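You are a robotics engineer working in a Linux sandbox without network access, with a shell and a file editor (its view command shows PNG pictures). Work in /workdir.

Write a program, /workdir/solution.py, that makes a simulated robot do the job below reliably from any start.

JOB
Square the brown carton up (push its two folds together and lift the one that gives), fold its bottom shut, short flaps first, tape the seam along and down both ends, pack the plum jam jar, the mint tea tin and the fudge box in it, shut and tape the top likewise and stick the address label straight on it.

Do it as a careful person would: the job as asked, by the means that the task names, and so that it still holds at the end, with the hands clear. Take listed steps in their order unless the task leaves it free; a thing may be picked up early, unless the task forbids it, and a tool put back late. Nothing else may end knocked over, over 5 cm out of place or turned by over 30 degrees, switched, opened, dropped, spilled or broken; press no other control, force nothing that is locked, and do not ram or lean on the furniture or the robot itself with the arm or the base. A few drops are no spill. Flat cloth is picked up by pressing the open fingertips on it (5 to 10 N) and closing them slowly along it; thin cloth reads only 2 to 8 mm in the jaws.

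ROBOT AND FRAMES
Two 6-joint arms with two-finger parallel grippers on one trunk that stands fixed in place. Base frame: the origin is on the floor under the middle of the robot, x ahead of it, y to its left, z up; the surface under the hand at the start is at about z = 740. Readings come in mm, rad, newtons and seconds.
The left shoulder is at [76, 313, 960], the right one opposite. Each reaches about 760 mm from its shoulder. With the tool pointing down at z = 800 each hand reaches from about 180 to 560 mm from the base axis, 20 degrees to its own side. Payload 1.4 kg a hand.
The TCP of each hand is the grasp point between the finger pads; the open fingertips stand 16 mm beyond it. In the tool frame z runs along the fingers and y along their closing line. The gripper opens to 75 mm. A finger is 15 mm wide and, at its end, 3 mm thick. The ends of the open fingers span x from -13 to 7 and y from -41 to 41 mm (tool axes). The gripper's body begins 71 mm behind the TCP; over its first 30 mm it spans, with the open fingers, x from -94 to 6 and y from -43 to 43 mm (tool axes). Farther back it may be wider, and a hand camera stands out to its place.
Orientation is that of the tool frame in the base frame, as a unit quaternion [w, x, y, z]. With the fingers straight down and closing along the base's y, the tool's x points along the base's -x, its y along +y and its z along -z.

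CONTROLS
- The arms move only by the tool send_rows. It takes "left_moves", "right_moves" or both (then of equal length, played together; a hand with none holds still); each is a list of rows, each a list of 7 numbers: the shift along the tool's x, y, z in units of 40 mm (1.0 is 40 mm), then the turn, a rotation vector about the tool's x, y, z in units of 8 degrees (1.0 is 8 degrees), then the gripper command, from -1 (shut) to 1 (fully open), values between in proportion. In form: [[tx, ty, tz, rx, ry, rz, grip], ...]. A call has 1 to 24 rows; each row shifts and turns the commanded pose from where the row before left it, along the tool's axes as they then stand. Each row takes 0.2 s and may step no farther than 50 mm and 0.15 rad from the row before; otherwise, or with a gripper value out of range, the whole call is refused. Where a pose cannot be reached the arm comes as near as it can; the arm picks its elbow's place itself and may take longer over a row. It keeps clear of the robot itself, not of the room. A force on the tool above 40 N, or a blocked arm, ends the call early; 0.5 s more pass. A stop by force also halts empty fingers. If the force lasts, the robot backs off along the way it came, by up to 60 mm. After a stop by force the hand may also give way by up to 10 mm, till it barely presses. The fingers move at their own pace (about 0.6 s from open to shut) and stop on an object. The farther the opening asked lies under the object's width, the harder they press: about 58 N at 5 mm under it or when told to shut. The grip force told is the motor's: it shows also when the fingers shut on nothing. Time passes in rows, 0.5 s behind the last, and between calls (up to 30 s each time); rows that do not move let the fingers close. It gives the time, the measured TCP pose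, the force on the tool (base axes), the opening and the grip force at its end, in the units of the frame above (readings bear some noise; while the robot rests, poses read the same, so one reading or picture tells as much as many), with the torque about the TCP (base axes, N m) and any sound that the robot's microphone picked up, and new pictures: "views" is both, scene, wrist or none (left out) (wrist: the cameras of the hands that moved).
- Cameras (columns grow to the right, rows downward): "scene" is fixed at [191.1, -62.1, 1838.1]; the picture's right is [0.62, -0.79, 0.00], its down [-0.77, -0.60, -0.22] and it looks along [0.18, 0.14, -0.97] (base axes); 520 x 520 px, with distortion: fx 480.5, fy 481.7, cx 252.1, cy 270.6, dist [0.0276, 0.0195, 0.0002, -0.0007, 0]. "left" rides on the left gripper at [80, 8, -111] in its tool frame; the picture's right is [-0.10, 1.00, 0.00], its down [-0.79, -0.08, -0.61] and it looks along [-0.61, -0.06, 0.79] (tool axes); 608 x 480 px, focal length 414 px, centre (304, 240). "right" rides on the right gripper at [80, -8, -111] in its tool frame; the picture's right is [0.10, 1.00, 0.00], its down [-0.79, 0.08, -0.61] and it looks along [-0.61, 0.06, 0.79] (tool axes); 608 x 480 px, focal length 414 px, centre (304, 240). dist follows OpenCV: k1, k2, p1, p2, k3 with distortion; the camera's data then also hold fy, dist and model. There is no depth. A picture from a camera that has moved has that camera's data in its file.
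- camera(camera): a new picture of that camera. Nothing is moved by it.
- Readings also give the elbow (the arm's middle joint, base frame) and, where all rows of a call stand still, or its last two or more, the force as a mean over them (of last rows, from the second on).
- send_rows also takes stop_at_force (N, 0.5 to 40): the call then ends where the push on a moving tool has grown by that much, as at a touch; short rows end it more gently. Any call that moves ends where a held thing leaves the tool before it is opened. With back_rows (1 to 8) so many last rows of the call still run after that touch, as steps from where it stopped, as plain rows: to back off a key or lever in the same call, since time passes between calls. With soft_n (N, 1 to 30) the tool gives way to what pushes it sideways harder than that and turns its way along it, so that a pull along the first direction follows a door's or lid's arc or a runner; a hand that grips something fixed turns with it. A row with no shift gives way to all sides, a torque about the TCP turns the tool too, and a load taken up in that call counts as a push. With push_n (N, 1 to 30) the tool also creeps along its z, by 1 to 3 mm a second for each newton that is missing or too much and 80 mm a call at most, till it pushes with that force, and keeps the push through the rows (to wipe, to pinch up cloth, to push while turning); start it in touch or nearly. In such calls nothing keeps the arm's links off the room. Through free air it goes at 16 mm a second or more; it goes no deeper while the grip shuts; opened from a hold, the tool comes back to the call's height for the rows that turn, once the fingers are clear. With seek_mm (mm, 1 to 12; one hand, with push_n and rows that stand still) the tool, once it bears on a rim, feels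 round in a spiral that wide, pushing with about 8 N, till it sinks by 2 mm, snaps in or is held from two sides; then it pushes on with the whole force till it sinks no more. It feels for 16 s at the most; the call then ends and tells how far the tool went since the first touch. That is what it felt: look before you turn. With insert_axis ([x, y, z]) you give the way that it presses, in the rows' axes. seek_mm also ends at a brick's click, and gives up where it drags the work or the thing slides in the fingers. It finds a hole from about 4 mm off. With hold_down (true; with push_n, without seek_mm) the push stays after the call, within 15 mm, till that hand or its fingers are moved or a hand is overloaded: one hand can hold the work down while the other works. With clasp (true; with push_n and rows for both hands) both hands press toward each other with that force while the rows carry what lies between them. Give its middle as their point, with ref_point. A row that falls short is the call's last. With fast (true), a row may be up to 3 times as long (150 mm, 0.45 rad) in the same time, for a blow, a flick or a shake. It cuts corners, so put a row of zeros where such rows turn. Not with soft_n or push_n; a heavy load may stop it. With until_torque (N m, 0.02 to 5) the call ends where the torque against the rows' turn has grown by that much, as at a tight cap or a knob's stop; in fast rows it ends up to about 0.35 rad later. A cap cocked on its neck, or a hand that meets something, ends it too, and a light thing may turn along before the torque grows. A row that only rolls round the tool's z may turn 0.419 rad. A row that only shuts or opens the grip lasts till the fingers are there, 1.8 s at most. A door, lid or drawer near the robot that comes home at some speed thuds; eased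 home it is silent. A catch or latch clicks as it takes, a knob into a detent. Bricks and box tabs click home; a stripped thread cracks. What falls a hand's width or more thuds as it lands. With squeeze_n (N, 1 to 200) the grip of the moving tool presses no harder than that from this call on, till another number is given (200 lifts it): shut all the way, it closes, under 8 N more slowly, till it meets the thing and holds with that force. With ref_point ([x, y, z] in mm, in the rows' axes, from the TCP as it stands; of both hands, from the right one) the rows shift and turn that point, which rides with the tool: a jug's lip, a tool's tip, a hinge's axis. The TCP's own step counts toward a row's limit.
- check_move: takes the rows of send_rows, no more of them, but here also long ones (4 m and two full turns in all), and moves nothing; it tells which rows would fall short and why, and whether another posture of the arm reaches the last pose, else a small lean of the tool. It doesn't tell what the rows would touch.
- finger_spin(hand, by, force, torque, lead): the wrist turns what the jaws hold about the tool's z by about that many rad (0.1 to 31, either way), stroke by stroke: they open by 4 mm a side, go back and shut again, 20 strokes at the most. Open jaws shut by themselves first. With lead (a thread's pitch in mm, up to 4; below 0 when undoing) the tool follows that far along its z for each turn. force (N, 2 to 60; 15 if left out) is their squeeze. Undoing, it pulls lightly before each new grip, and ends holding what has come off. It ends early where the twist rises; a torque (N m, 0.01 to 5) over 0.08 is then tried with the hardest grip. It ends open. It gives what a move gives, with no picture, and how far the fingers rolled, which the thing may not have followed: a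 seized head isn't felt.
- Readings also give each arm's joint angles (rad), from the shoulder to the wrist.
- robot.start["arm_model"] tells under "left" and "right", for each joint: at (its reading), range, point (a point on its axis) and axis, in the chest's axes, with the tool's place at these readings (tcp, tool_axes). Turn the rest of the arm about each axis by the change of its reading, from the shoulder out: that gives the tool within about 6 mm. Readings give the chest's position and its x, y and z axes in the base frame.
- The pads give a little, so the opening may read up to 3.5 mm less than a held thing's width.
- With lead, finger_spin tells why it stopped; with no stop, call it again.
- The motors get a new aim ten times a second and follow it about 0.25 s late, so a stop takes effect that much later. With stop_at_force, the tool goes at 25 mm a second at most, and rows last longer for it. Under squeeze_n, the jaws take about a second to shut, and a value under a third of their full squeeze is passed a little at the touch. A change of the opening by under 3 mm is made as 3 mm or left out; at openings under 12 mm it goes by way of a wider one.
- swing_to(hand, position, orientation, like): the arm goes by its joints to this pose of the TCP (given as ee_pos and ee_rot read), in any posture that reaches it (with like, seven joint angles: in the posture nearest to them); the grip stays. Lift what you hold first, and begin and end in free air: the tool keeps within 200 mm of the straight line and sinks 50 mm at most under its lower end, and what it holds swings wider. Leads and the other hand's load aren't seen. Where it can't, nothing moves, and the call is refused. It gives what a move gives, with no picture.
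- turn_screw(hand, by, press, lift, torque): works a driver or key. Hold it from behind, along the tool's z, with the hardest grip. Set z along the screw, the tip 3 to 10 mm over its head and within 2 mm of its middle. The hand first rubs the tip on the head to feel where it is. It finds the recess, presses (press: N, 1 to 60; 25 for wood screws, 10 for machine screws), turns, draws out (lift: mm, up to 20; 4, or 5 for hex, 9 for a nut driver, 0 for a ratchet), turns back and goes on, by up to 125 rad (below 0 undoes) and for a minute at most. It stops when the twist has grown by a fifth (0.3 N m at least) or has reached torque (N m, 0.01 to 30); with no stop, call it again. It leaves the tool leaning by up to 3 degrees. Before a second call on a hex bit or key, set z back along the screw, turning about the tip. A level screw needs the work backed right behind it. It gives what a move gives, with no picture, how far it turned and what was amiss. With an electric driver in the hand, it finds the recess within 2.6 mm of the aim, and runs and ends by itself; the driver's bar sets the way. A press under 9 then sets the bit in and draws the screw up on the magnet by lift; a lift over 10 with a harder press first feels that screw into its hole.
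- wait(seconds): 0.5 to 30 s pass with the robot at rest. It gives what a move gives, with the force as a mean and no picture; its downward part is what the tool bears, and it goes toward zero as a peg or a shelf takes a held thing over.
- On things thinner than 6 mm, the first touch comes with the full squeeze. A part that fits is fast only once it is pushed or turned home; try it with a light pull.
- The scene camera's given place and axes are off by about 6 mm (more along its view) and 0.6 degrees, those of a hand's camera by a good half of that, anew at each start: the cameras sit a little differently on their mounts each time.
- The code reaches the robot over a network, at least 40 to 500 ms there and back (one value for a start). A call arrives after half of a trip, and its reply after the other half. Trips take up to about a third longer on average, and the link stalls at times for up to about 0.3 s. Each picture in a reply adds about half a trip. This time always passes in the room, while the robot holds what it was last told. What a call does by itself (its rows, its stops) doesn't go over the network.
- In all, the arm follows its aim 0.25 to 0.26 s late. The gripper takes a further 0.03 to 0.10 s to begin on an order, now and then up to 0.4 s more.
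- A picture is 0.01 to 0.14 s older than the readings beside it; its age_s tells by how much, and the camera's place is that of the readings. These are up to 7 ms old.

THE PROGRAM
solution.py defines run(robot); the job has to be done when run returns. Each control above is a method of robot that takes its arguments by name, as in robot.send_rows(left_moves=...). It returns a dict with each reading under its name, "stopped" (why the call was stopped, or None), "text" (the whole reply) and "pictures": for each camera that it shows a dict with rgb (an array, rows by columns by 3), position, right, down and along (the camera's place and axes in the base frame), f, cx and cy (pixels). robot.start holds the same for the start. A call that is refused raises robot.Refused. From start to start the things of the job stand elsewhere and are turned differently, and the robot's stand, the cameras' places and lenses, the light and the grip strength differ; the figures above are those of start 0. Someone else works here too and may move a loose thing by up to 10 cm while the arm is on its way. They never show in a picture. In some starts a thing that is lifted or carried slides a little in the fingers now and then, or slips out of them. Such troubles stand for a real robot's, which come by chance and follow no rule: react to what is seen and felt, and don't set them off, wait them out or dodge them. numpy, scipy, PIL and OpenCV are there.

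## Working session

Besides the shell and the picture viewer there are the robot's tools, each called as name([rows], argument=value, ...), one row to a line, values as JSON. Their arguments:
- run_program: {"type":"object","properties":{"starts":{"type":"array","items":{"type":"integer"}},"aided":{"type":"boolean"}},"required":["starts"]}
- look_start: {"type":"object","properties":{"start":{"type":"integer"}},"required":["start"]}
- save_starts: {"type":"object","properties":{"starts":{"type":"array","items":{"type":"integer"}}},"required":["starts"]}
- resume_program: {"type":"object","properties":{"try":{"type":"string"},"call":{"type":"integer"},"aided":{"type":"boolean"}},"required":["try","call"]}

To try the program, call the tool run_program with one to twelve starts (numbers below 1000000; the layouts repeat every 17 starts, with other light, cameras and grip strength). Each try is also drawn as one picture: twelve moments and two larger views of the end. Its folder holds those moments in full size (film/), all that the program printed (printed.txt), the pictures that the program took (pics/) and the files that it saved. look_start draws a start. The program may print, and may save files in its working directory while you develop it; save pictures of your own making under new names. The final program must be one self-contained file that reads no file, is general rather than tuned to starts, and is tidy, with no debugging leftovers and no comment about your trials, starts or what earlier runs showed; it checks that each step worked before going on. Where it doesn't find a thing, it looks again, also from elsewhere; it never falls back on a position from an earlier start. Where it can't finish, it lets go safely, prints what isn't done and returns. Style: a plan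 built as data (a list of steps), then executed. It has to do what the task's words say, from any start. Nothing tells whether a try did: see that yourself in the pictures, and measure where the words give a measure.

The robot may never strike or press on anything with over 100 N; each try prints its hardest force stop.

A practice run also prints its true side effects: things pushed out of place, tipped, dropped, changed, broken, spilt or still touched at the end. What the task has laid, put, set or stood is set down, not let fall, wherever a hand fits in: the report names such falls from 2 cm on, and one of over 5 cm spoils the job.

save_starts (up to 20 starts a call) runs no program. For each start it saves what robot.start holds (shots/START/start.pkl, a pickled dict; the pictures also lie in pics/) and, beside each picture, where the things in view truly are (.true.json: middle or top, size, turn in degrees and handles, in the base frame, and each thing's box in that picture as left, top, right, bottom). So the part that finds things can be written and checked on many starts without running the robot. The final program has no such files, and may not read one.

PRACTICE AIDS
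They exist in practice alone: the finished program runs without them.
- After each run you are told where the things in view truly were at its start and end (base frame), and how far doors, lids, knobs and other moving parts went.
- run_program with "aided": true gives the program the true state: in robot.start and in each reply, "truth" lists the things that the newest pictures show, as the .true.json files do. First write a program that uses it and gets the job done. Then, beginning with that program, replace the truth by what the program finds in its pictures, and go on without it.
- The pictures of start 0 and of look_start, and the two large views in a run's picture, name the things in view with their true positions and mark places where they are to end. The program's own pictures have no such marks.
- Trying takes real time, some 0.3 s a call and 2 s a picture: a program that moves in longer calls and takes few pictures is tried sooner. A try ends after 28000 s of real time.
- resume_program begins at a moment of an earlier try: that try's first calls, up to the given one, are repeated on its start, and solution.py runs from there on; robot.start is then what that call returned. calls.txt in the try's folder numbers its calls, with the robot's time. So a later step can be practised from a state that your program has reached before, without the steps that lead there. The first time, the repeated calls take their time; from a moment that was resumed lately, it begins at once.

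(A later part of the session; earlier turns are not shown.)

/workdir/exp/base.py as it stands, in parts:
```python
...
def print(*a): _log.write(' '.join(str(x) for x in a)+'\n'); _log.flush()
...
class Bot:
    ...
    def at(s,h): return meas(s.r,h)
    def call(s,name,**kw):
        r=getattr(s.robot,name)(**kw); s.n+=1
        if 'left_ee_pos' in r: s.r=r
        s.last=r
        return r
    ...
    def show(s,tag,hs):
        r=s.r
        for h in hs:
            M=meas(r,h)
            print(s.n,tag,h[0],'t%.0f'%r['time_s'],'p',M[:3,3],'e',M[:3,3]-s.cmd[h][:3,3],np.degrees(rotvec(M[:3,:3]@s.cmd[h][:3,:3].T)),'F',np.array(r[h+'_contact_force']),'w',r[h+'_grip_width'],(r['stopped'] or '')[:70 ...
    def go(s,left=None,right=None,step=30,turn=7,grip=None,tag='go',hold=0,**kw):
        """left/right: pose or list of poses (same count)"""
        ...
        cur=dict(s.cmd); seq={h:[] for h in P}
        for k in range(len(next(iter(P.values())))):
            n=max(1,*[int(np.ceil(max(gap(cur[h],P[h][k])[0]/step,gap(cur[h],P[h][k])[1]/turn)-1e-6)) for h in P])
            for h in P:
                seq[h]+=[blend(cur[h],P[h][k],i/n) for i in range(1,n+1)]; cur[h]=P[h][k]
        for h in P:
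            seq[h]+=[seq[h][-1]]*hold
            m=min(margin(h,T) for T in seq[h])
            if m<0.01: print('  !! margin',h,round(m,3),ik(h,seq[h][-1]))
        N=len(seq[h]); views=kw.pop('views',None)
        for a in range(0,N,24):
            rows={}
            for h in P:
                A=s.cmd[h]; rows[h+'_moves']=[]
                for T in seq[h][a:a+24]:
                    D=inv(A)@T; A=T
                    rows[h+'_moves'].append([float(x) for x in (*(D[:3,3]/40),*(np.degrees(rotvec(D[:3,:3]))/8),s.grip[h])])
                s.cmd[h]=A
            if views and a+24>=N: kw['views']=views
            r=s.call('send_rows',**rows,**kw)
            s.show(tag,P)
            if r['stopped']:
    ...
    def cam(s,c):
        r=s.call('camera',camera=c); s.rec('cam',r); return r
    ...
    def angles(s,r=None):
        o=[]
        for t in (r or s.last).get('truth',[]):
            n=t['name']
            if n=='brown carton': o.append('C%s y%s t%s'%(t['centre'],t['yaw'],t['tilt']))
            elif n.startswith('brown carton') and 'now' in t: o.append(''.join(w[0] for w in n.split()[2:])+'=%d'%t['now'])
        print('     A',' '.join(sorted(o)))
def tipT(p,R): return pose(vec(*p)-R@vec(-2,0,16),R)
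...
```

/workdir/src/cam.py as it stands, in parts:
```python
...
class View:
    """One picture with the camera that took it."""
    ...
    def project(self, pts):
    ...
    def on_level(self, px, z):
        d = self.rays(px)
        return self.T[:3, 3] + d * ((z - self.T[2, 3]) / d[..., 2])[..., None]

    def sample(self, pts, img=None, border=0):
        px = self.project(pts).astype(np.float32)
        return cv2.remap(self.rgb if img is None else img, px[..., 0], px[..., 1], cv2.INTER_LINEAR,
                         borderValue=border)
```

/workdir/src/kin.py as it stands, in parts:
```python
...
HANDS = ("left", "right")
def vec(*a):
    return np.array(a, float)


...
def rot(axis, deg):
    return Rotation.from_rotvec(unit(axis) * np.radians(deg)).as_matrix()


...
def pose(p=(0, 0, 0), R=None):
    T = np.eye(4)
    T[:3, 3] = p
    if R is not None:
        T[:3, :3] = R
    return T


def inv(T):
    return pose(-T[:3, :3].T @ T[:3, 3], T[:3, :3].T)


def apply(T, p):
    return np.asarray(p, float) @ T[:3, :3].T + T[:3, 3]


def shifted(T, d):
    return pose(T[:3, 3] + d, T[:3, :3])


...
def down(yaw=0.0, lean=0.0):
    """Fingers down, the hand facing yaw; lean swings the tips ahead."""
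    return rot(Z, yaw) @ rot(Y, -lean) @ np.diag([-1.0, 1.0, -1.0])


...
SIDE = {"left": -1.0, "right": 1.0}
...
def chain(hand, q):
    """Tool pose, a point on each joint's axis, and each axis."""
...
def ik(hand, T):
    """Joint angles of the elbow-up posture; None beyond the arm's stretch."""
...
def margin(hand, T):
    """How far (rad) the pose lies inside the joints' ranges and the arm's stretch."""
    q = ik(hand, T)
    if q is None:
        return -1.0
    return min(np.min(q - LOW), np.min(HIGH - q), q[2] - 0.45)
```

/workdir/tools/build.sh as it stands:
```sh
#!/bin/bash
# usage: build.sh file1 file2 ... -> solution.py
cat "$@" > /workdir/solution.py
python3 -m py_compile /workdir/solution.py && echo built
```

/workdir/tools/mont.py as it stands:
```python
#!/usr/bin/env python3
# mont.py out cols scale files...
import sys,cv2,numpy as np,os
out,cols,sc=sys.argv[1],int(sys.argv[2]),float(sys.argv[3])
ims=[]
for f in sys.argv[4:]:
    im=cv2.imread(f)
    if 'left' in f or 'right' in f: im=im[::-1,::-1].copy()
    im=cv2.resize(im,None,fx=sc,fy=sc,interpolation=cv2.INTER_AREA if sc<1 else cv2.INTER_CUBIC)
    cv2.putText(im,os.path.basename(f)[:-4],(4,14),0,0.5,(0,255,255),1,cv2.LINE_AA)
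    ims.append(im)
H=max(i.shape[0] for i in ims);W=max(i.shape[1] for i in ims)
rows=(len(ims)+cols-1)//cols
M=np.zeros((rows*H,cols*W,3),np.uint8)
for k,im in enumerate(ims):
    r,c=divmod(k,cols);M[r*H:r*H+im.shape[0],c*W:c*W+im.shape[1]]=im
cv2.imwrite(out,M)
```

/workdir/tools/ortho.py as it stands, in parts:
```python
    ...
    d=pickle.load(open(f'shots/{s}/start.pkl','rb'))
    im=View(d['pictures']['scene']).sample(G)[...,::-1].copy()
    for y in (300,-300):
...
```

```bash
cd /workdir; cat > tools/last <<'EOF'
#!/bin/bash
ls -d /workdir/runs/* | tail -1
EOF
chmod +x tools/last; R=$(tools/last); cat $R/out.txt; tools/mont.py pics/m.png 4 0.8 $(ls $R/pics/*.png | tail -n +4 )
```

```text
1 go l t4 p [388.9 147.5 812.7] e [-2.6  4.2  0.8] [ 0.6 -0.2  0.1] F [-3.4  1.   0.6] w 0.0  
1 go r t4 p [ 339.2 -276.6  846.8] e [ 1.1 -2.6  2.9] [-0.8 -0.7  0.3] F [ 2.7 -1.4  1.3] w 0.0  
2 go l t5 p [393.6 145.  787.8] e [ 2.1  1.7 10.9] [ 0.3 -0.6  0.3] F [-3.3  0.6  5.4] w 0.0  
2 go r t5 p [ 339.7 -275.6  782.2] e [ 1.6 -1.6  3.3] [-0.8 -0.6  0.3] F [-0.1 -0.9  1.4] w 0.0  
3 go l t6 p [393.3 144.8 789.2] e [ 1.8  1.5 52.3] [-0.2 -0.4  0.5] F [ 0.5 -0.1  3.2] w 0.0 stopped in row 3 (left hand): the force on the tool changed by as much 
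4 go r t8 p [ 343.3 -277.7  755.8] e [ 5.2 -3.7 16.9] [-0.8 -1.1 -0. ] F [-1.3  0.3  1.6] w 0.0 stopped in row 10 (right hand): the force on the tool changed by as mu 
touch 777.6421455077589 741.8930419846985
5 go l t9 p [390.4 142.9 790.1] e [-1.1 -0.4 -1.4] [-0.   0.3  0.1] F [-1.4  1.1  0.6] w 0.0  
5 go r t9 p [ 341.9 -276.   756. ] e [ 3.8 -2.  -1.7] [-0.8 -0.7 -0. ] F [ 1.5 -1.8 -0.1] w 0.0  
6 go l t11 p [388.5 120.1 790.9] e [-0.1 -0.4 -0.6] [-0.1  0.5 -0.1] F [ 3.4  1.  -1.3] w 0.0  
6 go r t11 p [ 339.9 -253.9  755.5] e [-1.2 -3.8 -2.2] [-0.7  0.3  0. ] F [ 2.2 -2.5 -2. ] w 0.0  
     A C[376.0, 8.0, 742.0] y-97.0 t0 bbf=0 btf=0 bw=178 fbf=0 ftf=0 lbf=0 ltf=0 lw=2 rbf=0 rw=2
7 go r t13 p [ 339.  -250.1  777.4] e [-2.4 -2.2 -6.1] [-0.7  0.3  0.1] F [ 0.1 -0.6 -2.1] w 0.0  
7  l t13 p [388.4 120.1 790.9] e [-0.2 -0.4 -0.6] [-0.1  0.5 -0.1] F [ 3.4  0.2 -0.5] w 0.0  
     A C[377.0, 11.0, 742.0] y-97.0 t0 bbf=0 btf=0 bw=178 fbf=0 ftf=0 lbf=0 ltf=0 lw=2 rbf=0 rw=2
8 go r t15 p [ 339.7 -237.9  813.4] e [-3.2 -1.7 -6. ] [-0.6  0.6  0.1] F [ 0.4 -0.7 -1.1] w 0.0  
8  l t15 p [388.3 120.  790.9] e [-0.3 -0.5 -0.6] [-0.1  0.5 -0.1] F [ 2.5  0.9 -0.8] w 0.0  
     A C[377.0, 11.0, 742.0] y-97.0 t0 bbf=0 btf=0 bw=178 fbf=0 ftf=0 lbf=0 ltf=0 lw=2 rbf=0 rw=2
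9 go r t18 p [ 343.8 -207.9  852.5] e [-2.9 -1.3 -6. ] [-0.3  0.4  0. ] F [-0.1 -0.8 -2.6] w 0.0  
9  l t18 p [388.1 120.  790.9] e [-0.5 -0.5 -0.6] [-0.1  0.5 -0.1] F [ 2.1 -0.1  0. ] w 0.0  
     A C[377.0, 11.0, 742.0] y-97.0 t0 bbf=0 btf=0 bw=178 fbf=0 ftf=0 lbf=0 ltf=0 lw=2 rbf=0 rw=2
10 go r t20 p [ 350.5 -151.4  881.2] e [-3.1  0.8 -6.5] [0.2 0.6 0.2] F [ 0.2 -1.1 -2.6] w 0.0  
10  l t20 p [388.  119.9 790.8] e [-0.6 -0.6 -0.7] [-0.1  0.5 -0.1] F [ 3.6 -0.4  0.4] w 0.0  
     A C[377.0, 11.0, 742.0] y-97.0 t0 bbf=0 btf=0 bw=178 fbf=0 ftf=0 lbf=0 ltf=0 lw=2 rbf=0 rw=2
11 go r t22 p [ 356.1 -101.5  893.9] e [-4.1 -0.1  1.2] [0.2 0.2 0.2] F [-4.  -2.  -0.3] w 0.0  
11  l t22 p [388.  120.  790.8] e [-0.6 -0.5 -0.7] [-0.1  0.5 -0.1] F [ 4.1 -0.1 -0.2] w 0.0  
     A C[377.0, 11.0, 742.0] y-97.0 t0 bbf=0 btf=0 bw=178 fbf=0 ftf=0 lbf=0 ltf=0 lw=2 rbf=0 rw=2
12 go r t24 p [361.6 -64.3 886.8] e [-3.5 -1.4  1.1] [0.2 0.2 0.2] F [-3.2 -2.1  0.1] w 0.0  
12  l t24 p [387.9 120.  790.8] e [-0.7 -0.5 -0.7] [-0.1  0.5 -0.1] F [ 2.5  0.5 -0.8] w 0.0  
     A C[377.0, 11.0, 742.0] y-97.0 t0 bbf=0 btf=0 bw=178 fbf=0 ftf=0 lbf=0 ltf=0 lw=2 rw=2
13 go r t26 p [366.9 -80.2 882.5] e [ 1.8  2.7 -3.2] [-0.3 -0.3 -0. ] F [3.4 2.3 0.1] w 0.0  
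     A C[377.0, 11.0, 742.0] y-97.0 t0 bbf=0 btf=0 bw=178 fbf=0 ftf=0 lbf=0 ltf=0 lw=2 rw=2
14 go r t28 p [ 366.8 -101.1  880.9] e [ 1.7  1.8 -4.8] [-0.5 -0.1 -0.2] F [ 2.1  1.  -0.7] w 0.0  
     A C[377.0, 11.0, 742.0] y-97.0 t0 bbf=0 btf=0 bw=178 fbf=0 ftf=0 lbf=0 ltf=0 lw=2 rbf=0 rw=2
15 go r t30 p [ 367.4 -129.9  882.9] e [ 2.3  3.  -2.8] [-0.4 -0.3 -0.2] F [2.2 1.5 0.5] w 0.0  
     A C[377.0, 11.0, 742.0] y-97.0 t0 bbf=0 btf=0 bw=178 fbf=0 ftf=0 lbf=0 ltf=0 lw=2 rbf=0 rw=2
16 go r t31 p [ 367.5 -160.5  882.3] e [ 2.4  2.4 -3.4] [-0.5 -0.1 -0.2] F [3.2 0.3 0.5] w 0.0  
     A C[377.0, 11.0, 742.0] y-97.0 t0 bbf=0 btf=0 bw=178 fbf=0 ftf=0 lbf=0 ltf=0 lw=2 rbf=0 rw=2
     A C[377.0, 11.0, 742.0] y-97.0 t0 bbf=0 btf=0 bw=178 fbf=0 ftf=0 lbf=0 ltf=0 lw=2 rbf=0 rw=2
```

View /workdir/pics/m.png

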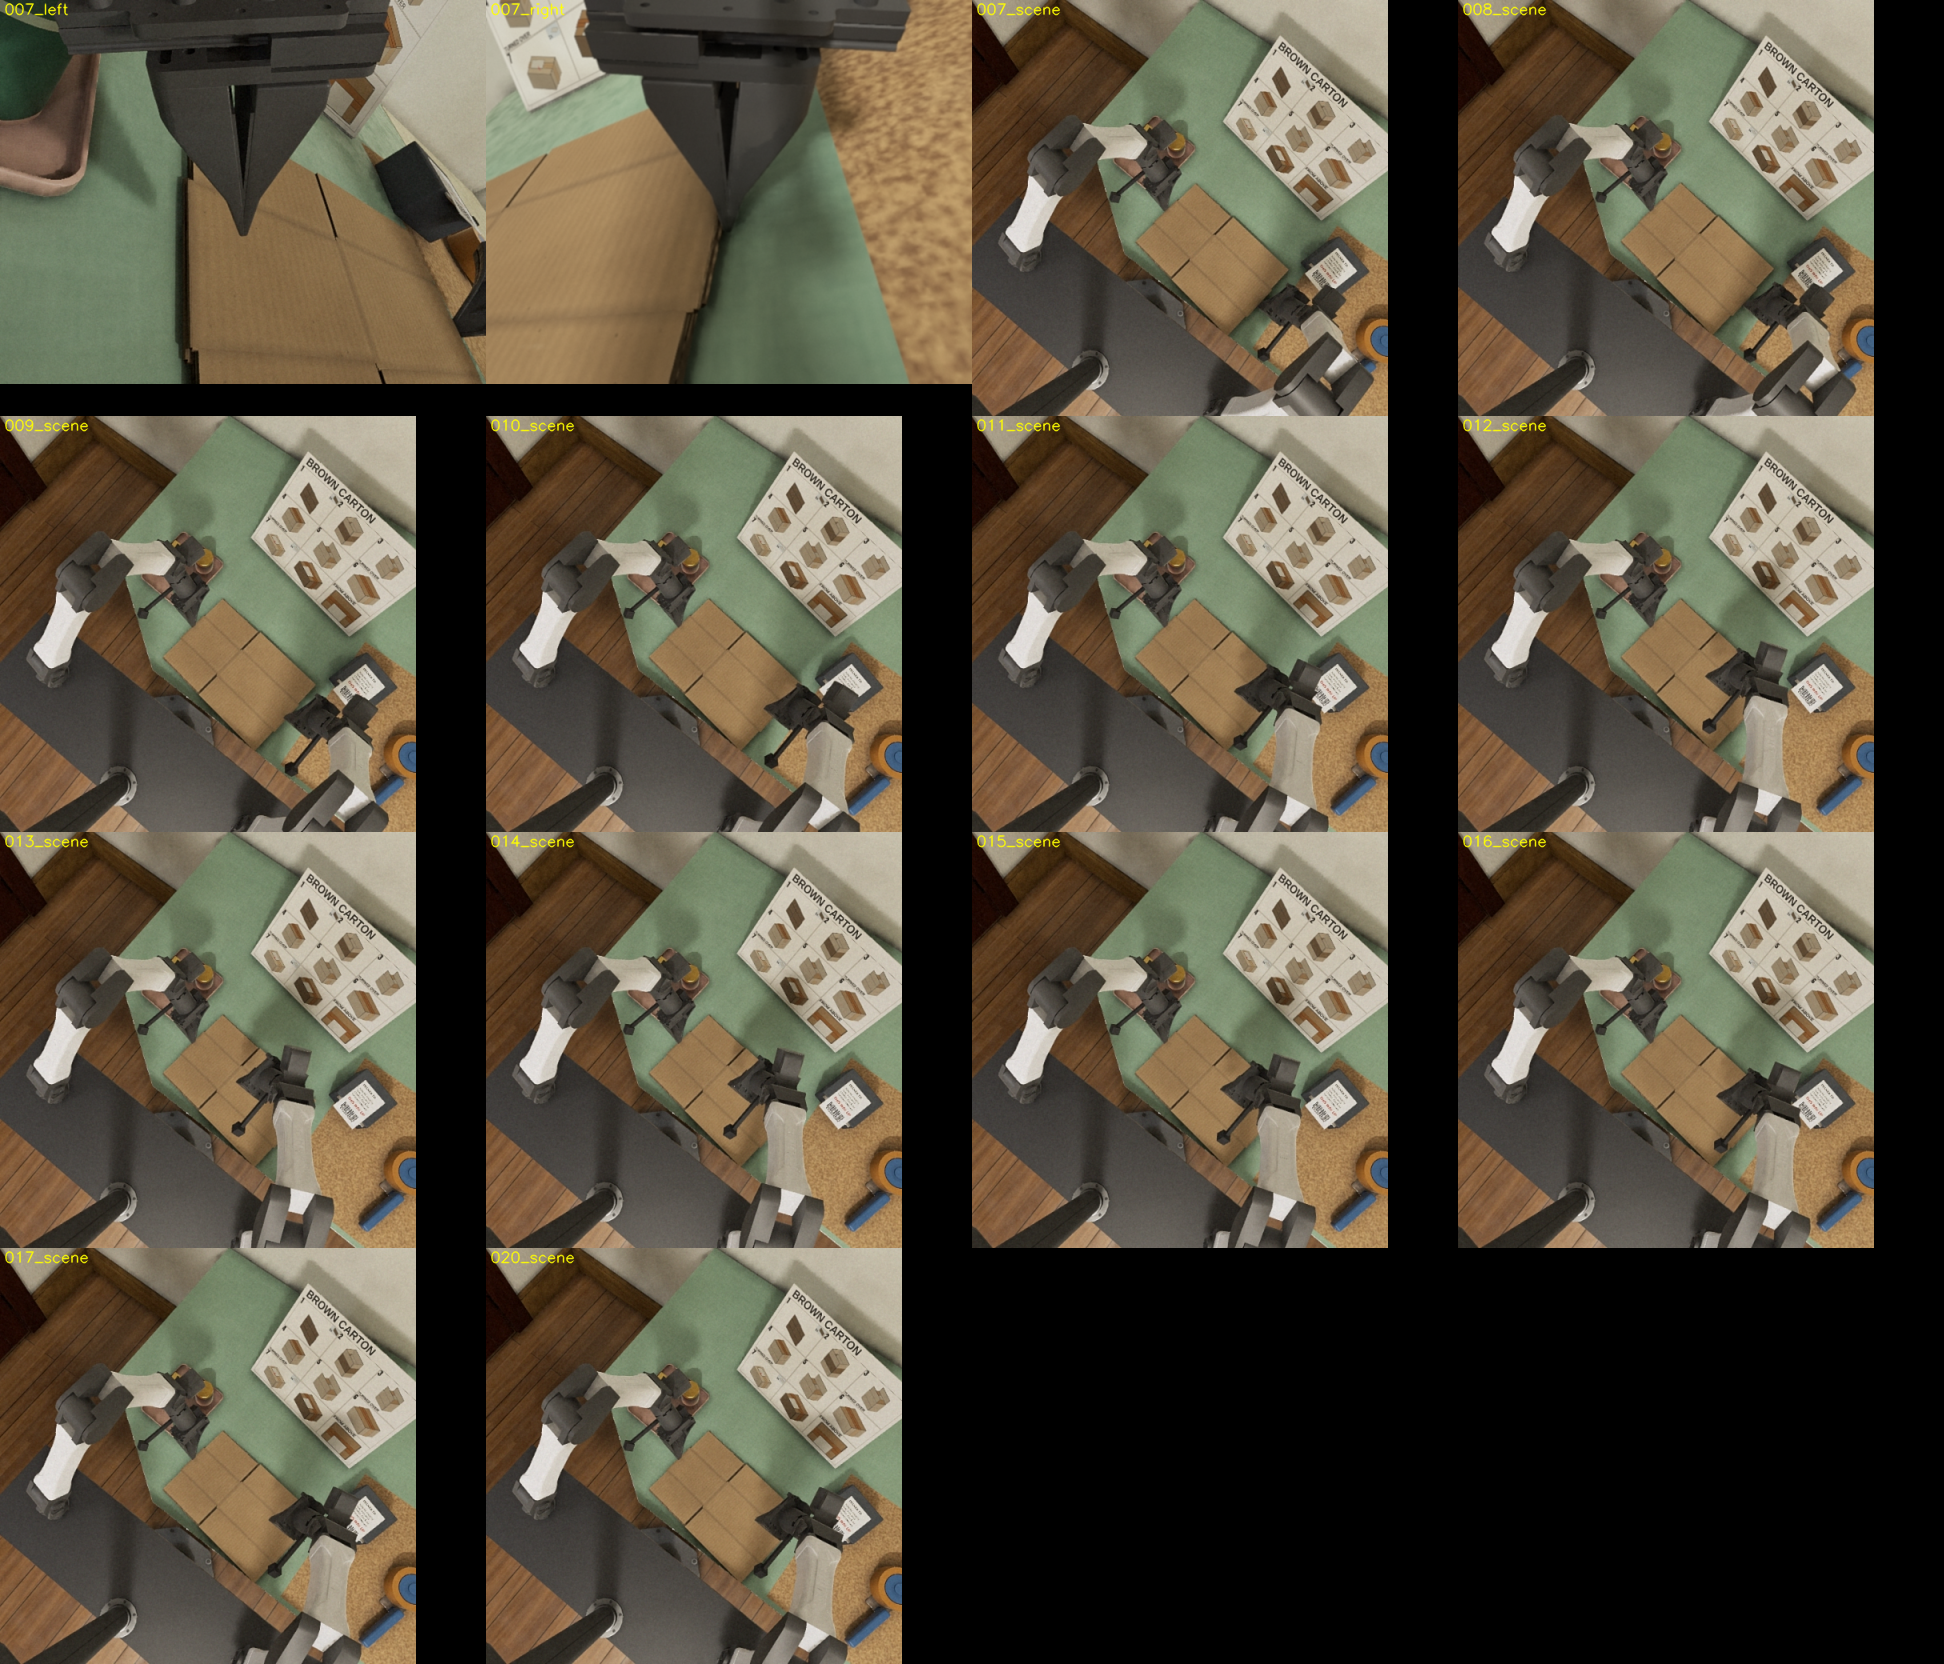

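```bash
cd /workdir; cat > tools/common.py <<'EOF'
import sys,pickle,json,glob,os
for f in ('kin','cam'): exec(open(f'/workdir/src/{f}.py').read())
np.set_printoptions(precision=1,suppress=True,linewidth=170)
def meas(r,h):
    w=r[h+'_ee_rot']
    return pose(r[h+'_ee_pos'],Rotation.from_quat([*w[1:],w[0]]).as_matrix())
def joints(r,h): return np.array(r[h+'_joint angles'])[[0,1,3,4,5,6]]
def loadlog(run):
    d=glob.glob(f'/workdir/runs/{int(run):03d}_*')[0]
    return pickle.load(open(d+'/log.pkl','rb'))
EOF
cat > /tmp/a.py <<'EOF'
exec(open('/workdir/tools/common.py').read())
L=loadlog(5)
ims=[];k=0
for i,e in enumerate(L):
    if e['tag']=='cam':
        r=L[i-1]['r'];T=meas(r,'right');V=View(e['r']['pictures']['left'])
        if k in (0,1,4,5,9):
            S=1.5
            a=np.arange(-150,130,1/S);b=np.arange(-290,40,1/S)
            Bz,A=np.meshgrid(b,a,indexing='ij')
            if k in(0,5): G=np.stack([A-20,0*A,Bz],-1)
            else: G=np.stack([0*A-44,A,Bz],-1)
            im=V.sample(apply(T,G))[...,::-1].copy()
            im=np.clip(im.astype(float)**0.6*9,0,255).astype(np.uint8)
            for z in range(-280,40,20):
                cv2.line(im,(0,int((z+290)*S)),(500,int((z+290)*S)),(0,255,0) if z%100==0 else (0,120,0),1); cv2.putText(im,str(z),(0,int((z+290)*S)),0,0.35,(0,0,255))
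            for x in range(-140,130,20):
                xx=x-20 if k in (0,5) else x
                cv2.line(im,(int((x+150)*S),0),(int((x+150)*S),600),(0,255,0) if xx%100==0 else (0,120,0),1); cv2.putText(im,str(xx),(int((x+150)*S)-8,10),0,0.3,(0,0,255))
            if k!=4: ims.append(im)
        k+=1
cv2.imwrite('/workdir/pics/m.png',np.hstack(ims))
EOF
python3 /tmp/a.py
```

```text
(no output)
```

View /workdir/pics/m.png

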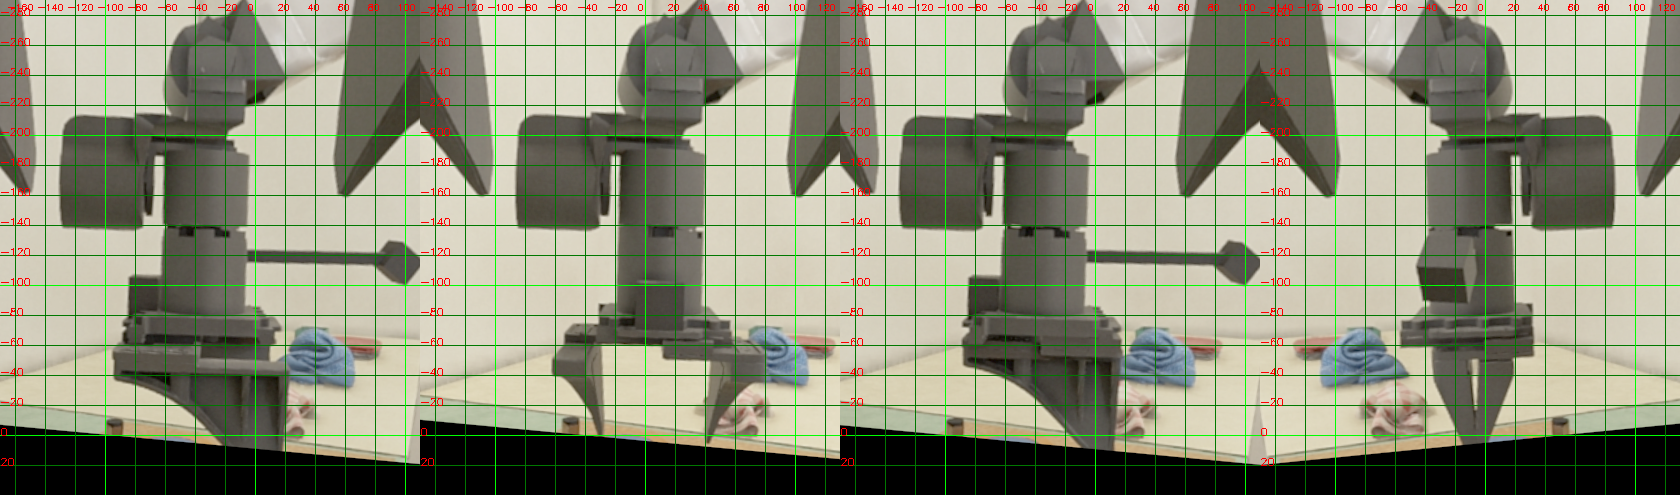

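```bash
cd /workdir; cat > src/body.py <<'EOF'

# ---------------------------------------------------------------- shapes and clearance

TABLE = 740.0
TIP = vec(-3.0, 0.0, 16.0)
FINGER = np.array([  # x, y beyond the pad, z, radius
    [-8, 1.5, 13, 3], [1, 1.5, 13, 3], [-15, 3, 4, 4], [-7, 3, 4, 4], [0, 3, 4, 4], [-22, 5, -7, 6],
    [-12, 5, -7, 6], [-2, 5, -7, 6], [-33, 8, -21, 8], [-18, 8, -21, 8], [-4, 8, -21, 8], [-50, 10, -37, 10],
    [-28, 10, -37, 10], [-6, 10, -37, 10], [-86, 12, -54, 13], [-60, 12, -54, 13], [-34, 12, -54, 13],
    [-8, 12, -54, 13]], float)
PALM = np.array([[x, y, -72, 15] for x in (-83, -46, -9) for y in (-31, 0, 31)]
                + [[-84, 0, -94, 16], [-44, 0, -105, 31], [-44, 0, -135, 31], [-44, 0, -168, 31]]
                + [[x, 0, -118, 7] for x in (0, 20, 40, 60)] + [[86, 0, -115, 22]], float)


def hand_balls(opening):
    a, b = FINGER.copy(), FINGER.copy()
    a[:, 1] += opening / 2
    b[:, 1] = -a[:, 1]
    return np.vstack([a, b, PALM])


def placed(T, balls):
    return np.column_stack([apply(T, balls[:, :3]), balls[:, 3]])


def arm_balls(hand, q):
    """Spheres round the wrist, the forearm and the upper arm."""
    _, p, a = chain(hand, q)
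    ahead = -SIDE[hand] * a[4]
    pts = [p[4] + ahead * 50, p[4] + ahead * 72, (p[3] + p[4]) / 2, p[3] + a[3] * 15, p[3] - a[3] * 15]
    pts += [p[3] + (p[2] - p[3]) * s for s in (0.15, 0.32, 0.5, 0.7, 0.85, 1.0)]
    pts += [p[2] + (p[1] - p[2]) * s for s in (0.25, 0.5)]
    return np.column_stack([pts, [38, 36, 30, 36, 36, 32, 32, 34, 38, 42, 48, 40, 40]])


class Box:
    def __init__(self, T, size):
        self.T, self.half = T, np.asarray(size, float) / 2

    def distance(self, balls):
        d = np.abs((balls[..., :3] - self.T[:3, 3]) @ self.T[:3, :3]) - self.half
        return np.linalg.norm(np.maximum(d, 0), axis=-1) + np.minimum(d.max(-1), 0) - balls[..., 3]


def standing(xy, yaw, size, foot=TABLE):
    return Box(pose((xy[0], xy[1], foot + size[2] / 2), rot(Z, yaw)), size)


CHEST = Box(pose((0, 0, 895)), (230, 800, 50))


def clearance(balls, boxes):
    return min([b.distance(balls).min() for b in boxes], default=999.0)


def apart(a, b):
    return (np.linalg.norm(a[:, None, :3] - b[None, :, :3], axis=2) - a[:, None, 3] - b[None, :, 3]).min()


def body(hand, T, opening=0.0):
    """Spheres of a hand and its arm; None where the pose is beyond reach."""
    q = ik(hand, T)
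    return None if q is None else np.vstack([placed(T, hand_balls(opening)), arm_balls(hand, q)])
EOF
cat > /tmp/a.py <<'EOF'
exec(open('/workdir/tools/common.py').read());exec(open('/workdir/src/body.py').read())
ims=[]
for s in (11,12,13):
    d=pickle.load(open(f'/workdir/shots/{s}/start.pkl','rb'))
    V=View(d['pictures']['scene']);im=V.rgb[...,::-1].copy()
    im=np.clip(im.astype(float)**0.7*5.5,0,255).astype(np.uint8)
    for h in HANDS:
        for b in body(h,meas(d,h),75):
            z=apply(inv(V.T),b[:3])[2];p=V.project(b[:3])
            cv2.circle(im,(int(p[0]),int(p[1])),int(b[3]*V.K[0,0]/z),(0,255,0),1)
    C=CHEST
    c=np.array([[i,j,k] for i in(-1,1) for j in(-1,1) for k in(-1,1)])
    P=V.project(apply(C.T,c*C.half)).astype(int)
    for a in range(8):
        for b in range(a):
            if np.abs(c[a]-c[b]).sum()==2: cv2.line(im,tuple(map(int,P[a])),tuple(map(int,P[b])),(0,0,255),1)
    ims.append(im)
cv2.imwrite('/workdir/pics/m.png',np.hstack(ims))
EOF
python3 /tmp/a.py
```

```text
(no output)
```

View /workdir/pics/m.png

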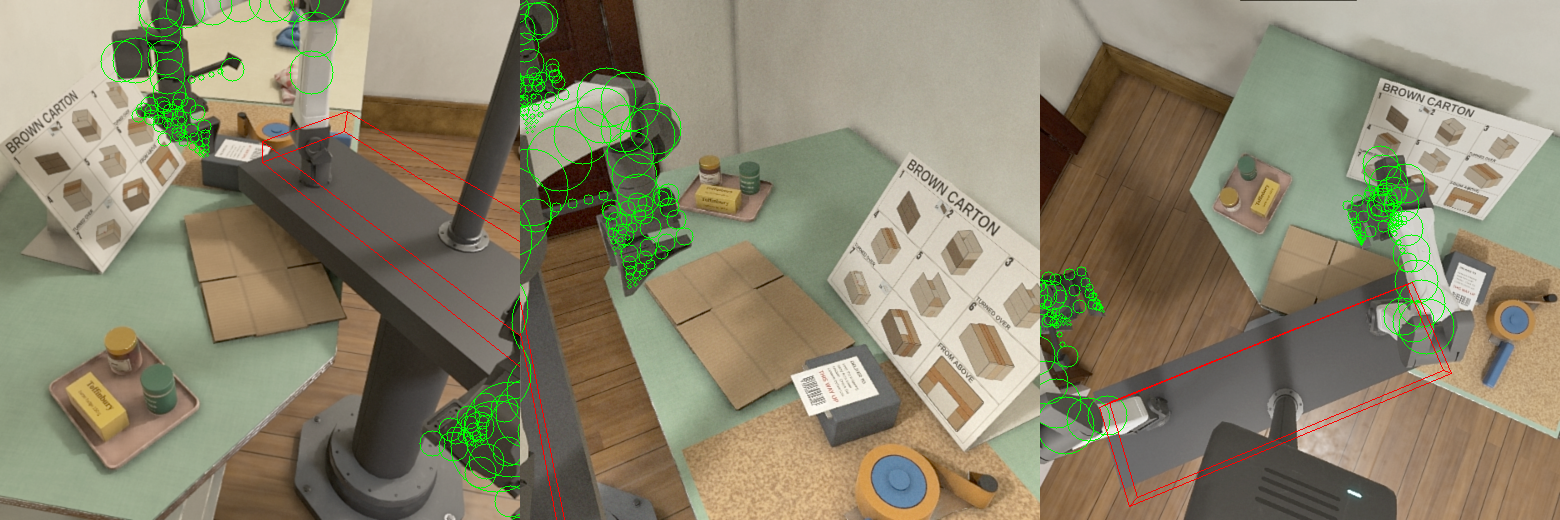

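```bash
cd /workdir; cat > /tmp/a.py <<'EOF'
exec(open('/workdir/tools/common.py').read())
V={s:View(pickle.load(open(f'/workdir/shots/{s}/start.pkl','rb'))['pictures']['scene']) for s in (11,16,13)}
for z in (820,850,880,900):
    print(z,V[16].on_level([[92,379],[441,393],[75,489],[447,505]],z)[:,:2].ravel(),'|',V[11].on_level([[243,175],[240,189],[470,347],[470,380]],z)[:,:2].ravel())
EOF
python3 /tmp/a.py
```

```text
820 [ 169.   434.5  175.4 -454.2  -79.7  434.6  -72.8 -445. ] | [ 134.1 -447.4  168.7 -407.1  102.2  158.7  152.5  200.9]
850 [ 170.3  422.7  176.5 -440.2  -71.2  422.8  -64.5 -431.3] | [ 158.4 -410.3  191.6 -371.7  127.9  170.3  176.1  210.7]
880 [ 171.6  410.9  177.6 -426.2  -62.6  411.   -56.1 -417.5] | [ 182.7 -373.2  214.4 -336.2  153.5  181.9  199.6  220.5]
900 [ 172.5  403.   178.4 -416.9  -56.9  403.1  -50.6 -408.4] | [ 198.9 -348.5  229.7 -312.6  170.6  189.7  215.3  227.1]
```

```bash
cd /workdir; sed -i 's/^CHEST = .*/CHEST = Box(pose((59, 0, 860)), (238, 840, 72))/' src/body.py
python3 - <<'EOF'
s=open('exp/base.py').read()
s=s.replace("""            if m<0.01: print('  !! margin',h,round(m,3),ik(h,seq[h][-1]))
""","""            if m<0.01: print('  !! margin',h,round(m,3),ik(h,seq[h][-1]))
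            else:
                for n,b in OBST.items():
                    c=min(b.distance(body(h,T,37.5*(1+s.grip[h]))).min() for T in seq[h])
                    if c<3: print('  !! hits',h,n,round(c))
""")
s+='''OBST={'chest':CHEST}
import json
def obstacles(start):
    for c in ('scene','left','right'):
        for t in json.load(open(f'/workdir/shots/{start}/pics/000_{c}.true.json'))['things']:
            if 'size' in t and 'centre' in t and 'brown' not in t['name']:
                OBST[t['name']]=Box(pose(t['centre'],rot(Z,t['yaw'])),t['size'])
'''
open('exp/base.py','w').write(s)
EOF
cat > exp/e4.py <<'EOF'
F=pose((449,54,0),rot(Z,-3))   # front wall centre; y along the wall
RL=rot(X,-35)@down(0,30); RR=rot(X,20)@down(0,35)
yA=112; yB=-263
L=lambda y,z:F@tipT((0,y,z),RL)
R=lambda y,z:F@tipT((0,y,z),RR)
def main(B):
    obstacles(10)
    B.go(left=L(yA+15,830),right=R(yB-12,830),grip=-1)
    B.go(left=L(yA+15,765),right=R(yB-12,765))
    B.go(left=L(yA+15,725),step=4,stop_at_force=5)
    B.go(right=R(yB-12,725),step=4,stop_at_force=5)
    zl=apply(B.at('left'),vec(-2,0,16))[2];zr=apply(B.at('right'),vec(-2,0,16))[2]
    print('touch',zl,zr)
    B.go(left=L(yA+15,zl+1),right=R(yB-12,zr+1))
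    B.go(left=L(yA-10,zl+1),right=R(yB+14,zr+1),step=4,views='both',hold=2)
    B.angles()
    for phi in (10,25,45,70,90,105):
        a=np.radians(phi)
        B.go(right=R(yB+14+150*(1-np.cos(a)),zr+2+150*np.sin(a)*(1-0.1*phi/90)),step=8,views='scene',hold=2)
        B.show('',['left']);B.angles()
    P=B.cmd['right']
    for d in (20,40,70,100):
        B.go(right=shifted(P,vec(0,-d,0)),step=8,views='scene',hold=2);B.angles()
    B.call('wait',seconds=10);B.cam('scene');B.angles()
EOF
cat > tools/b <<'EOF'
#!/bin/bash
cd /workdir; tools/build.sh src/kin.py src/cam.py src/body.py exp/base.py "$@"
EOF
chmod +x tools/b; tools/b exp/e4.py; cd /tmp; python3 -c "
exec(open('/workdir/solution.py').read()); obstacles(10); import builtins
for h,T in (('left',L(yA+15,742)),('right',R(yB-12,742)),('right',R(-60,880))):
    b=body(h,T); builtins.print(margin(h,T),{n:round(o.distance(b).min()) for n,o in OBST.items()}, np.sort(b[:,2]-b[:,3])[:8], (b[36:,2]-b[36:,3]).min())
"
```

```text
built
0.838896041866787 {'chest': 118, 'plum jam jar': 105, 'mint tea tin': 89, 'fudge box': 27, 'address label': 451, 'label feeder': 426} [739.  740.8 742.7 744.  744.4 746.8 747.4 749.4] 774.5139328607565
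0.6236815399596609 {'chest': 90, 'plum jam jar': 593, 'mint tea tin': 517, 'fudge box': 483, 'address label': -4, 'label feeder': 6} [739.2 740.2 744.  745.1 745.1 747.2 748.9 751. ] 773.4066702697007
1.193019144037954 {'chest': 104, 'plum jam jar': 395, 'mint tea tin': 325, 'fudge box': 293, 'address label': 231, 'label feeder': 219} [877.2 878.2 882.  883.1 883.1 885.2 886.9 889. ] 911.4066702697007
```

```bash
cd /workdir; sed -i 's/RR=rot(X,20)@down(0,35)/RR=rot(X,12)@down(10,38)/' exp/e4.py; tools/b exp/e4.py; cd /tmp; python3 -c "
exec(open('/workdir/solution.py').read()); obstacles(10); import builtins
for h,T in (('right',R(yB-12,742)),):
    b=body(h,T); builtins.print(margin(h,T),{n:round(o.distance(b).min()) for n,o in OBST.items()})
"
```

```text
built
0.5863662052983609 {'chest': 92, 'plum jam jar': 583, 'mint tea tin': 503, 'fudge box': 477, 'address label': 5, 'label feeder': 9}
```

run_program(starts=[10], aided=true)

```text
start 10: the program ran to its end; ended at 44 s after 18 calls; force stops 0; side effects: pk carton is still touched; picture: runs/008_start10/film.png
truly, at the start (base frame, mm): brown carton middle [449.0, 54.0, 742.0], turned -93.0 degrees; plum jam jar middle [568.0, 406.0, 778.0], turned -66.0 degrees; brown carton inside top [404.0, 57.0, 818.0], turned -93.0 degrees; mint tea tin middle [611.0, 310.0, 779.0], turned -66.0 degrees; fudge box middle [513.0, 320.0, 764.0], turned -64.0 degrees; address label middle [485.0, -311.0, 815.0], turned -96.0 degrees; brown carton back bottom flap middle [352.0, -91.0, 751.0], turned to 0.0 degrees (shut 90.0, open 0.0); brown carton back wall middle [441.0, -95.0, 751.0], turned to 178.0 degrees (shut 90.0, open 0.0); brown carton front bottom flap middle [360.0, 59.0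, 742.0], turned to 0.0 degrees (shut 90.0, open 0.0); brown carton left bottom flap middle [366.0, 94.0, 748.0], turned to 0.0 degrees (shut 90.0, open 0.0); brown carton left wall middle [451.0, 89.0, 748.0], turned to 2.0 degrees (shut 90.0, open 0.0); brown carton back top flap middle [530.0, -100.0, 751.0], turned to 0.0 degrees (shut 90.0, open 0.0); brown carton front top flap middle [538.0, 50.0, 742.0], turned to 0.0 degrees (shut 90.0, open 0.0); brown carton left top flap middle [536.0, 85.0, 748.0], turned to 0.0 degrees (shut 90.0, open 0.0); label feeder middle [511.0, -314.0, 777.0], turned -96.0 degrees
truly, at the end (base frame, mm): brown carton middle [446.0, 45.0, 742.0], turned -93.0 degrees; plum jam jar middle [568.0, 406.0, 778.0], turned -66.0 degrees; brown carton inside top [402.0, 48.0, 818.0], turned -93.0 degrees; mint tea tin middle [611.0, 310.0, 779.0], turned -66.0 degrees; fudge box middle [513.0, 320.0, 764.0], turned -64.0 degrees; address label middle [485.0, -311.0, 815.0], turned -96.0 degrees; brown carton left wall middle [448.0, 81.0, 748.0], turned to 2.0 degrees (shut 90.0, open 0.0); brown carton left bottom flap middle [363.0, 85.0, 748.0], turned to 0.0 degrees (shut 90.0, open 0.0); brown carton left top flap middle [533.0, 76.0, 748.0], turned to 0.0 degrees (shut 90.0, open 0.0); brown carton back wall middle [439.0, -104.0, 751.0], turned to 178.0 degrees (shut 90.0, open 0.0); brown carton front bottom flap middle [358.0, 50.0, 742.0], turned to 0.0 degrees (shut 90.0, open 0.0); brown carton back bottom flap middle [350.0, -100.0, 751.0], turned to 0.0 degrees (shut 90.0, open 0.0); brown carton front top flap middle [535.0, 41.0, 742.0], turned to 0.0 degrees (shut 90.0, open 0.0); brown carton back top flap middle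 [528.0, -109.0, 751.0], turned to 0.0 degrees (shut 90.0, open 0.0); gift tray middle [554.0, 339.0, 746.0], turned -66.0 degrees; label feeder middle [511.0, -314.0, 777.0], turned -96.0 degrees
truly, parts that move: brown carton back bottom flap turns from 90 (shut) to 0 (open) degrees: 0 at the start, 0 to 0 on the way, 0 at the end; brown carton back wall turns from 90 (shut) to 0 (open) degrees: 178 at the start, 178 to 178 on the way, 178 at the end; brown carton front bottom flap turns from 90 (shut) to 0 (open) degrees: 0 at the start, 0 to 0 on the way, 0 at the end; brown carton left bottom flap turns from 90 (shut) to 0 (open) degrees: 0 at the start, 0 to 0 on the way, 0 at the end; brown carton left wall turns from 90 (shut) to 0 (open) degrees: 2 at the start, 2 to 2 on the way, 2 at the end; brown carton back top flap turns from 90 (shut) to 0 (open) degrees: 0 at the start, 0 to 0 on the way, 0 at the end; brown carton front top flap turns from 90 (shut) to 0 (open) degrees: 0 at the start, 0 to 0 on the way, 0 at the end; brown carton left top flap turns from 90 (shut) to 0 (open) degrees: 0 at the start, 0 to 0 on the way, 0 at the end
```

```bash
cd /workdir; R=$(tools/last); cat $R/out.txt | cut -c1-130
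```

```text
1 go l t4 p [448.1 192.1 844.1] e [1.8 3.4 3.6] [ 0.7 -0.5  0.2] F [-0.9  0.7  2. ] w 0.0  
1 go r t4 p [ 423.1 -224.5  845.7] e [-0.  -0.2  5. ] [-0.4 -0.5 -0.3] F [-1.   1.9  2.1] w 0.0  
2 go l t5 p [449.7 191.1 779.6] e [3.4 2.4 4.1] [ 0.5 -0.5  0.2] F [-0.5 -0.1  2.1] w 0.0  
2 go r t5 p [ 423.9 -224.8  781. ] e [ 0.8 -0.5  5.3] [-0.3 -0.5 -0.4] F [ 0.4 -1.3  2.9] w 0.0  
3 go l t8 p [448.1 190.8 743.6] e [1.8 2.1 8.1] [ 0.1 -0.2  0.1] F [ 1.2  0.7 -0.3] w 0.0 stopped in row 10 (left hand): the force
  !! hits right address label -1
  !! hits right label feeder 0
4 go r t10 p [ 424.3 -224.   763.1] e [ 1.2  0.3 27.4] [-0.3 -0.3 -0.4] F [-1.7 -0.2  0.8] w 0.0 stopped in row 7 (right hand): th
touch 733.0833863155086 752.4223107749111
5 go l t10 p [448.  190.6 743.7] e [ 1.7  1.9 -0.9] [ 0.1 -0.2  0.1] F [ 2.2  1.2 -0.7] w 0.0  
5 go r t10 p [ 424.3 -224.9  763.3] e [ 1.2 -0.6 -0.8] [-0.2 -0.3 -0.1] F [ 0.1  1.1 -3.4] w 0.0  
6 go l t13 p [445.4 173.4 743.4] e [ 0.4  9.7 -1.2] [-0.1  0.5  1.1] F [-1.   5.7  2.6] w 0.0  
6 go r t13 p [ 422.4 -205.8  764.1] e [-2.1 -7.4 -0. ] [-0.6 -0.  -0.6] F [-3.  -1.8  1.6] w 0.0  
     A C[449.0, 54.0, 742.0] y-93.0 t0 bbf=0 btf=0 bw=178 fbf=0 lbf=0 ltf=0 lw=2 rbf=0 rw=2
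7 go r t15 p [ 420.3 -200.4  784.9] e [-4.3 -4.3 -6. ] [-0.7  0.7 -0.4] F [-1.2  0.  -2.9] w 0.0  
7  l t15 p [445.8 172.5 743.5] e [ 0.8  8.8 -1.1] [0.2 0.4 1. ] F [0.6 4.8 0.5] w 0.0  
     A C[448.0, 53.0, 742.0] y-94.0 t0 bbf=0 btf=0 bw=178 fbf=0 lbf=0 ltf=0 lw=2 rbf=0 rw=2
8 go r t17 p [ 421.3 -187.5  819.4] e [-3.9 -3.2 -7.4] [0.  0.8 0.2] F [ 0.2 -0.8 -2. ] w 0.0  
8  l t17 p [444.7 167.4 743.4] e [-0.3  3.7 -1.2] [0.4 0.  0.4] F [1.2 1.7 0.7] w 0.0  
     A C[447.0, 47.0, 742.0] y-93.0 t0 bbf=0 btf=0 bw=178 fbf=0 lbf=0 ltf=0 lw=2 rbf=0 rw=2
9 go r t19 p [ 423.4 -157.9  858.5] e [-3.4 -3.4 -7.4] [-0.1  0.8  0.2] F [ 0.2 -1.2 -1.4] w 0.0  
9  l t19 p [444.6 166.9 743.4] e [-0.4  3.2 -1.2] [0.3 0.1 0.2] F [1.  0.4 1.3] w 0.0  
     A C[447.0, 47.0, 742.0] y-93.0 t0 bbf=0 btf=0 bw=178 fbf=0 ftf=0 lbf=0 ltf=0 lw=2 rbf=0 rw=2
10 go r t22 p [ 427.8 -102.3  894. ] e [-1.9 -2.5 -1.1] [ 0.4 -0.1  0.3] F [-2.6 -2.7 -0.8] w 0.0  
10  l t22 p [444.5 166.8 743.5] e [-0.5  3.1 -1.1] [0.3 0.1 0.2] F [1.4 1.7 0. ] w 0.0  
     A C[447.0, 47.0, 742.0] y-93.0 t0 bbf=0 btf=0 bw=178 fbf=0 ftf=0 lbf=0 ltf=0 lw=2 rbf=0 rw=2
11 go r t24 p [431.2 -51.6 900.6] e [-1.2 -3.   0.5] [ 0.4 -0.1  0.2] F [-2.7 -2.6 -0.7] w 0.0  
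11  l t24 p [444.4 166.6 743.5] e [-0.6  2.9 -1.1] [0.3 0.1 0.2] F [0.7 0.8 0.5] w 0.0  
     A C[446.0, 46.0, 742.0] y-93.0 t0 bbf=0 btf=0 bw=178 fbf=0 ftf=0 lbf=0 ltf=0 lw=2 rbf=0 rw=2
12 go r t26 p [432.1 -12.7 893.3] e [-2.3 -2.9  0.2] [0.4 0.  0.2] F [-2.1 -3.8  0.8] w 0.0  
12  l t26 p [444.4 166.5 743.4] e [-0.6  2.8 -1.2] [0.3 0.1 0.2] F [1.1 1.  0.7] w 0.0  
     A C[446.0, 46.0, 742.0] y-93.0 t0 bbf=0 btf=0 bw=178 fbf=0 ftf=0 lbf=0 ltf=0 lw=2 rbf=0 rw=2
13 go r t28 p [431.8 -30.3 886.4] e [-2.6 -0.5 -6.7] [-0.4  0.7 -0.4] F [ 2.8  3.6 -1.1] w 0.0  
     A C[446.0, 46.0, 742.0] y-93.0 t0 bbf=0 btf=0 bw=178 fbf=0 ftf=0 lbf=0 ltf=0 lw=2 rbf=0 rw=2
14 go r t30 p [433.4 -51.5 889.4] e [-1.  -1.7 -3.7] [-0.3  0.6 -0.3] F [3.9 2.8 0.4] w 0.0  
     A C[446.0, 46.0, 742.0] y-93.0 t0 bbf=0 btf=0 bw=178 fbf=0 ftf=0 lbf=0 ltf=0 lw=2 rbf=0 rw=2
15 go r t32 p [433.3 -80.3 889. ] e [-1.1 -0.5 -4.1] [-0.3  0.6 -0.3] F [2.4 2.4 0.1] w 0.0  
     A C[446.0, 46.0, 742.0] y-93.0 t0 bbf=0 btf=0 bw=178 fbf=0 ftf=0 lbf=0 ltf=0 lw=2 rbf=0 rw=2
16 go r t33 p [ 432.5 -111.   888.8] e [-1.9 -1.2 -4.3] [-0.2  0.7 -0.4] F [2.6 1.7 0.3] w 0.0  
     A C[446.0, 46.0, 742.0] y-93.0 t0 bbf=0 btf=0 bw=178 fbf=0 ftf=0 lbf=0 ltf=0 lw=2 rbf=0 rw=2
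     A C[446.0, 45.0, 742.0] y-93.0 t0 bbf=0 btf=0 bw=178 fbf=0 ftf=0 lbf=0 ltf=0 lw=2 rbf=0 rw=2
```

```bash
cd /workdir; R=$(tools/last); tools/mont.py pics/m.png 3 0.8 $(ls $R/pics/*.png | tail -n +4 | head -3 )
```

```text
(no output)
```

View /workdir/pics/m.png

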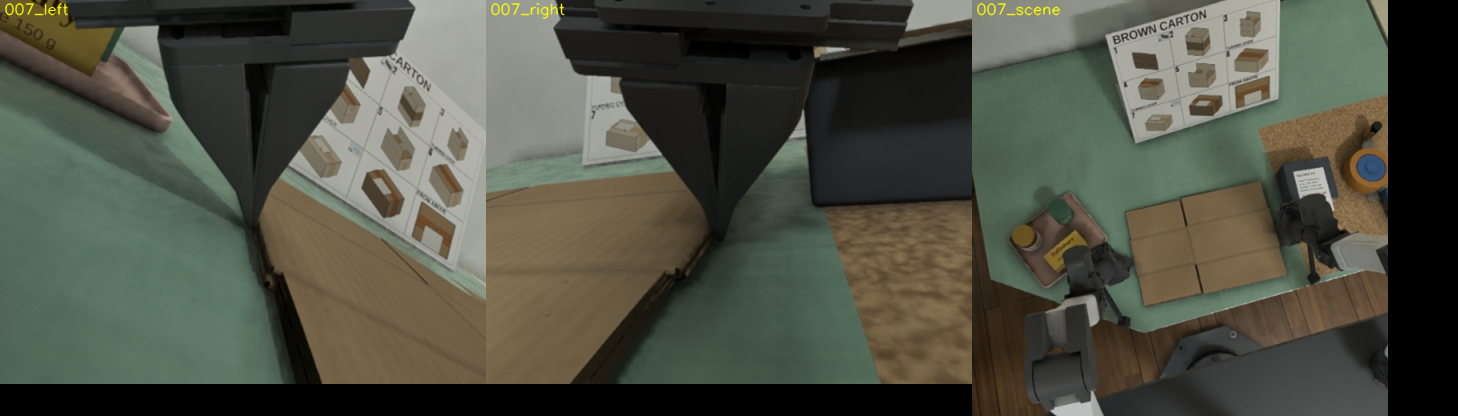

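```bash
cd /workdir; cat > exp/e5.py <<'EOF'
RESUME=('008_start10',6)
F=pose((449,54,0),rot(Z,-3))   # front wall centre; y along the wall
RL=rot(X,-35)@down(0,30); RR=rot(X,12)@down(10,38)
yA=112; yB=-263
L=lambda y,z:F@tipT((0,y,z),RL)
R=lambda y,z:F@tipT((0,y,z),RR)
def main(B):
    zl,zr=733,752
    B.go(left=L(yA-25,zl-2),right=R(yB+29,zr-2),step=4,views='wrist',hold=2)
    B.angles()
    for dz in (8,16,24,32):
        B.go(right=R(yB+29+dz*0.2,zr+dz),step=3,views='wrist',hold=2);B.angles()
    for phi in (25,45,70,90,105):
        a=np.radians(phi)
        B.go(right=R(yB+22+150*(1-np.cos(a)),zr+2+150*np.sin(a)*(1-0.1*phi/90)),step=8,views='scene',hold=2)
        B.angles()
    P=B.cmd['right']
    for d in (30,70,100):
        B.go(right=shifted(P,vec(0,-d,0)),step=8,views='scene',hold=2);B.angles()
    B.call('wait',seconds=10);B.cam('scene');B.angles()
EOF
tools/b exp/e5.py
```

```text
built
```

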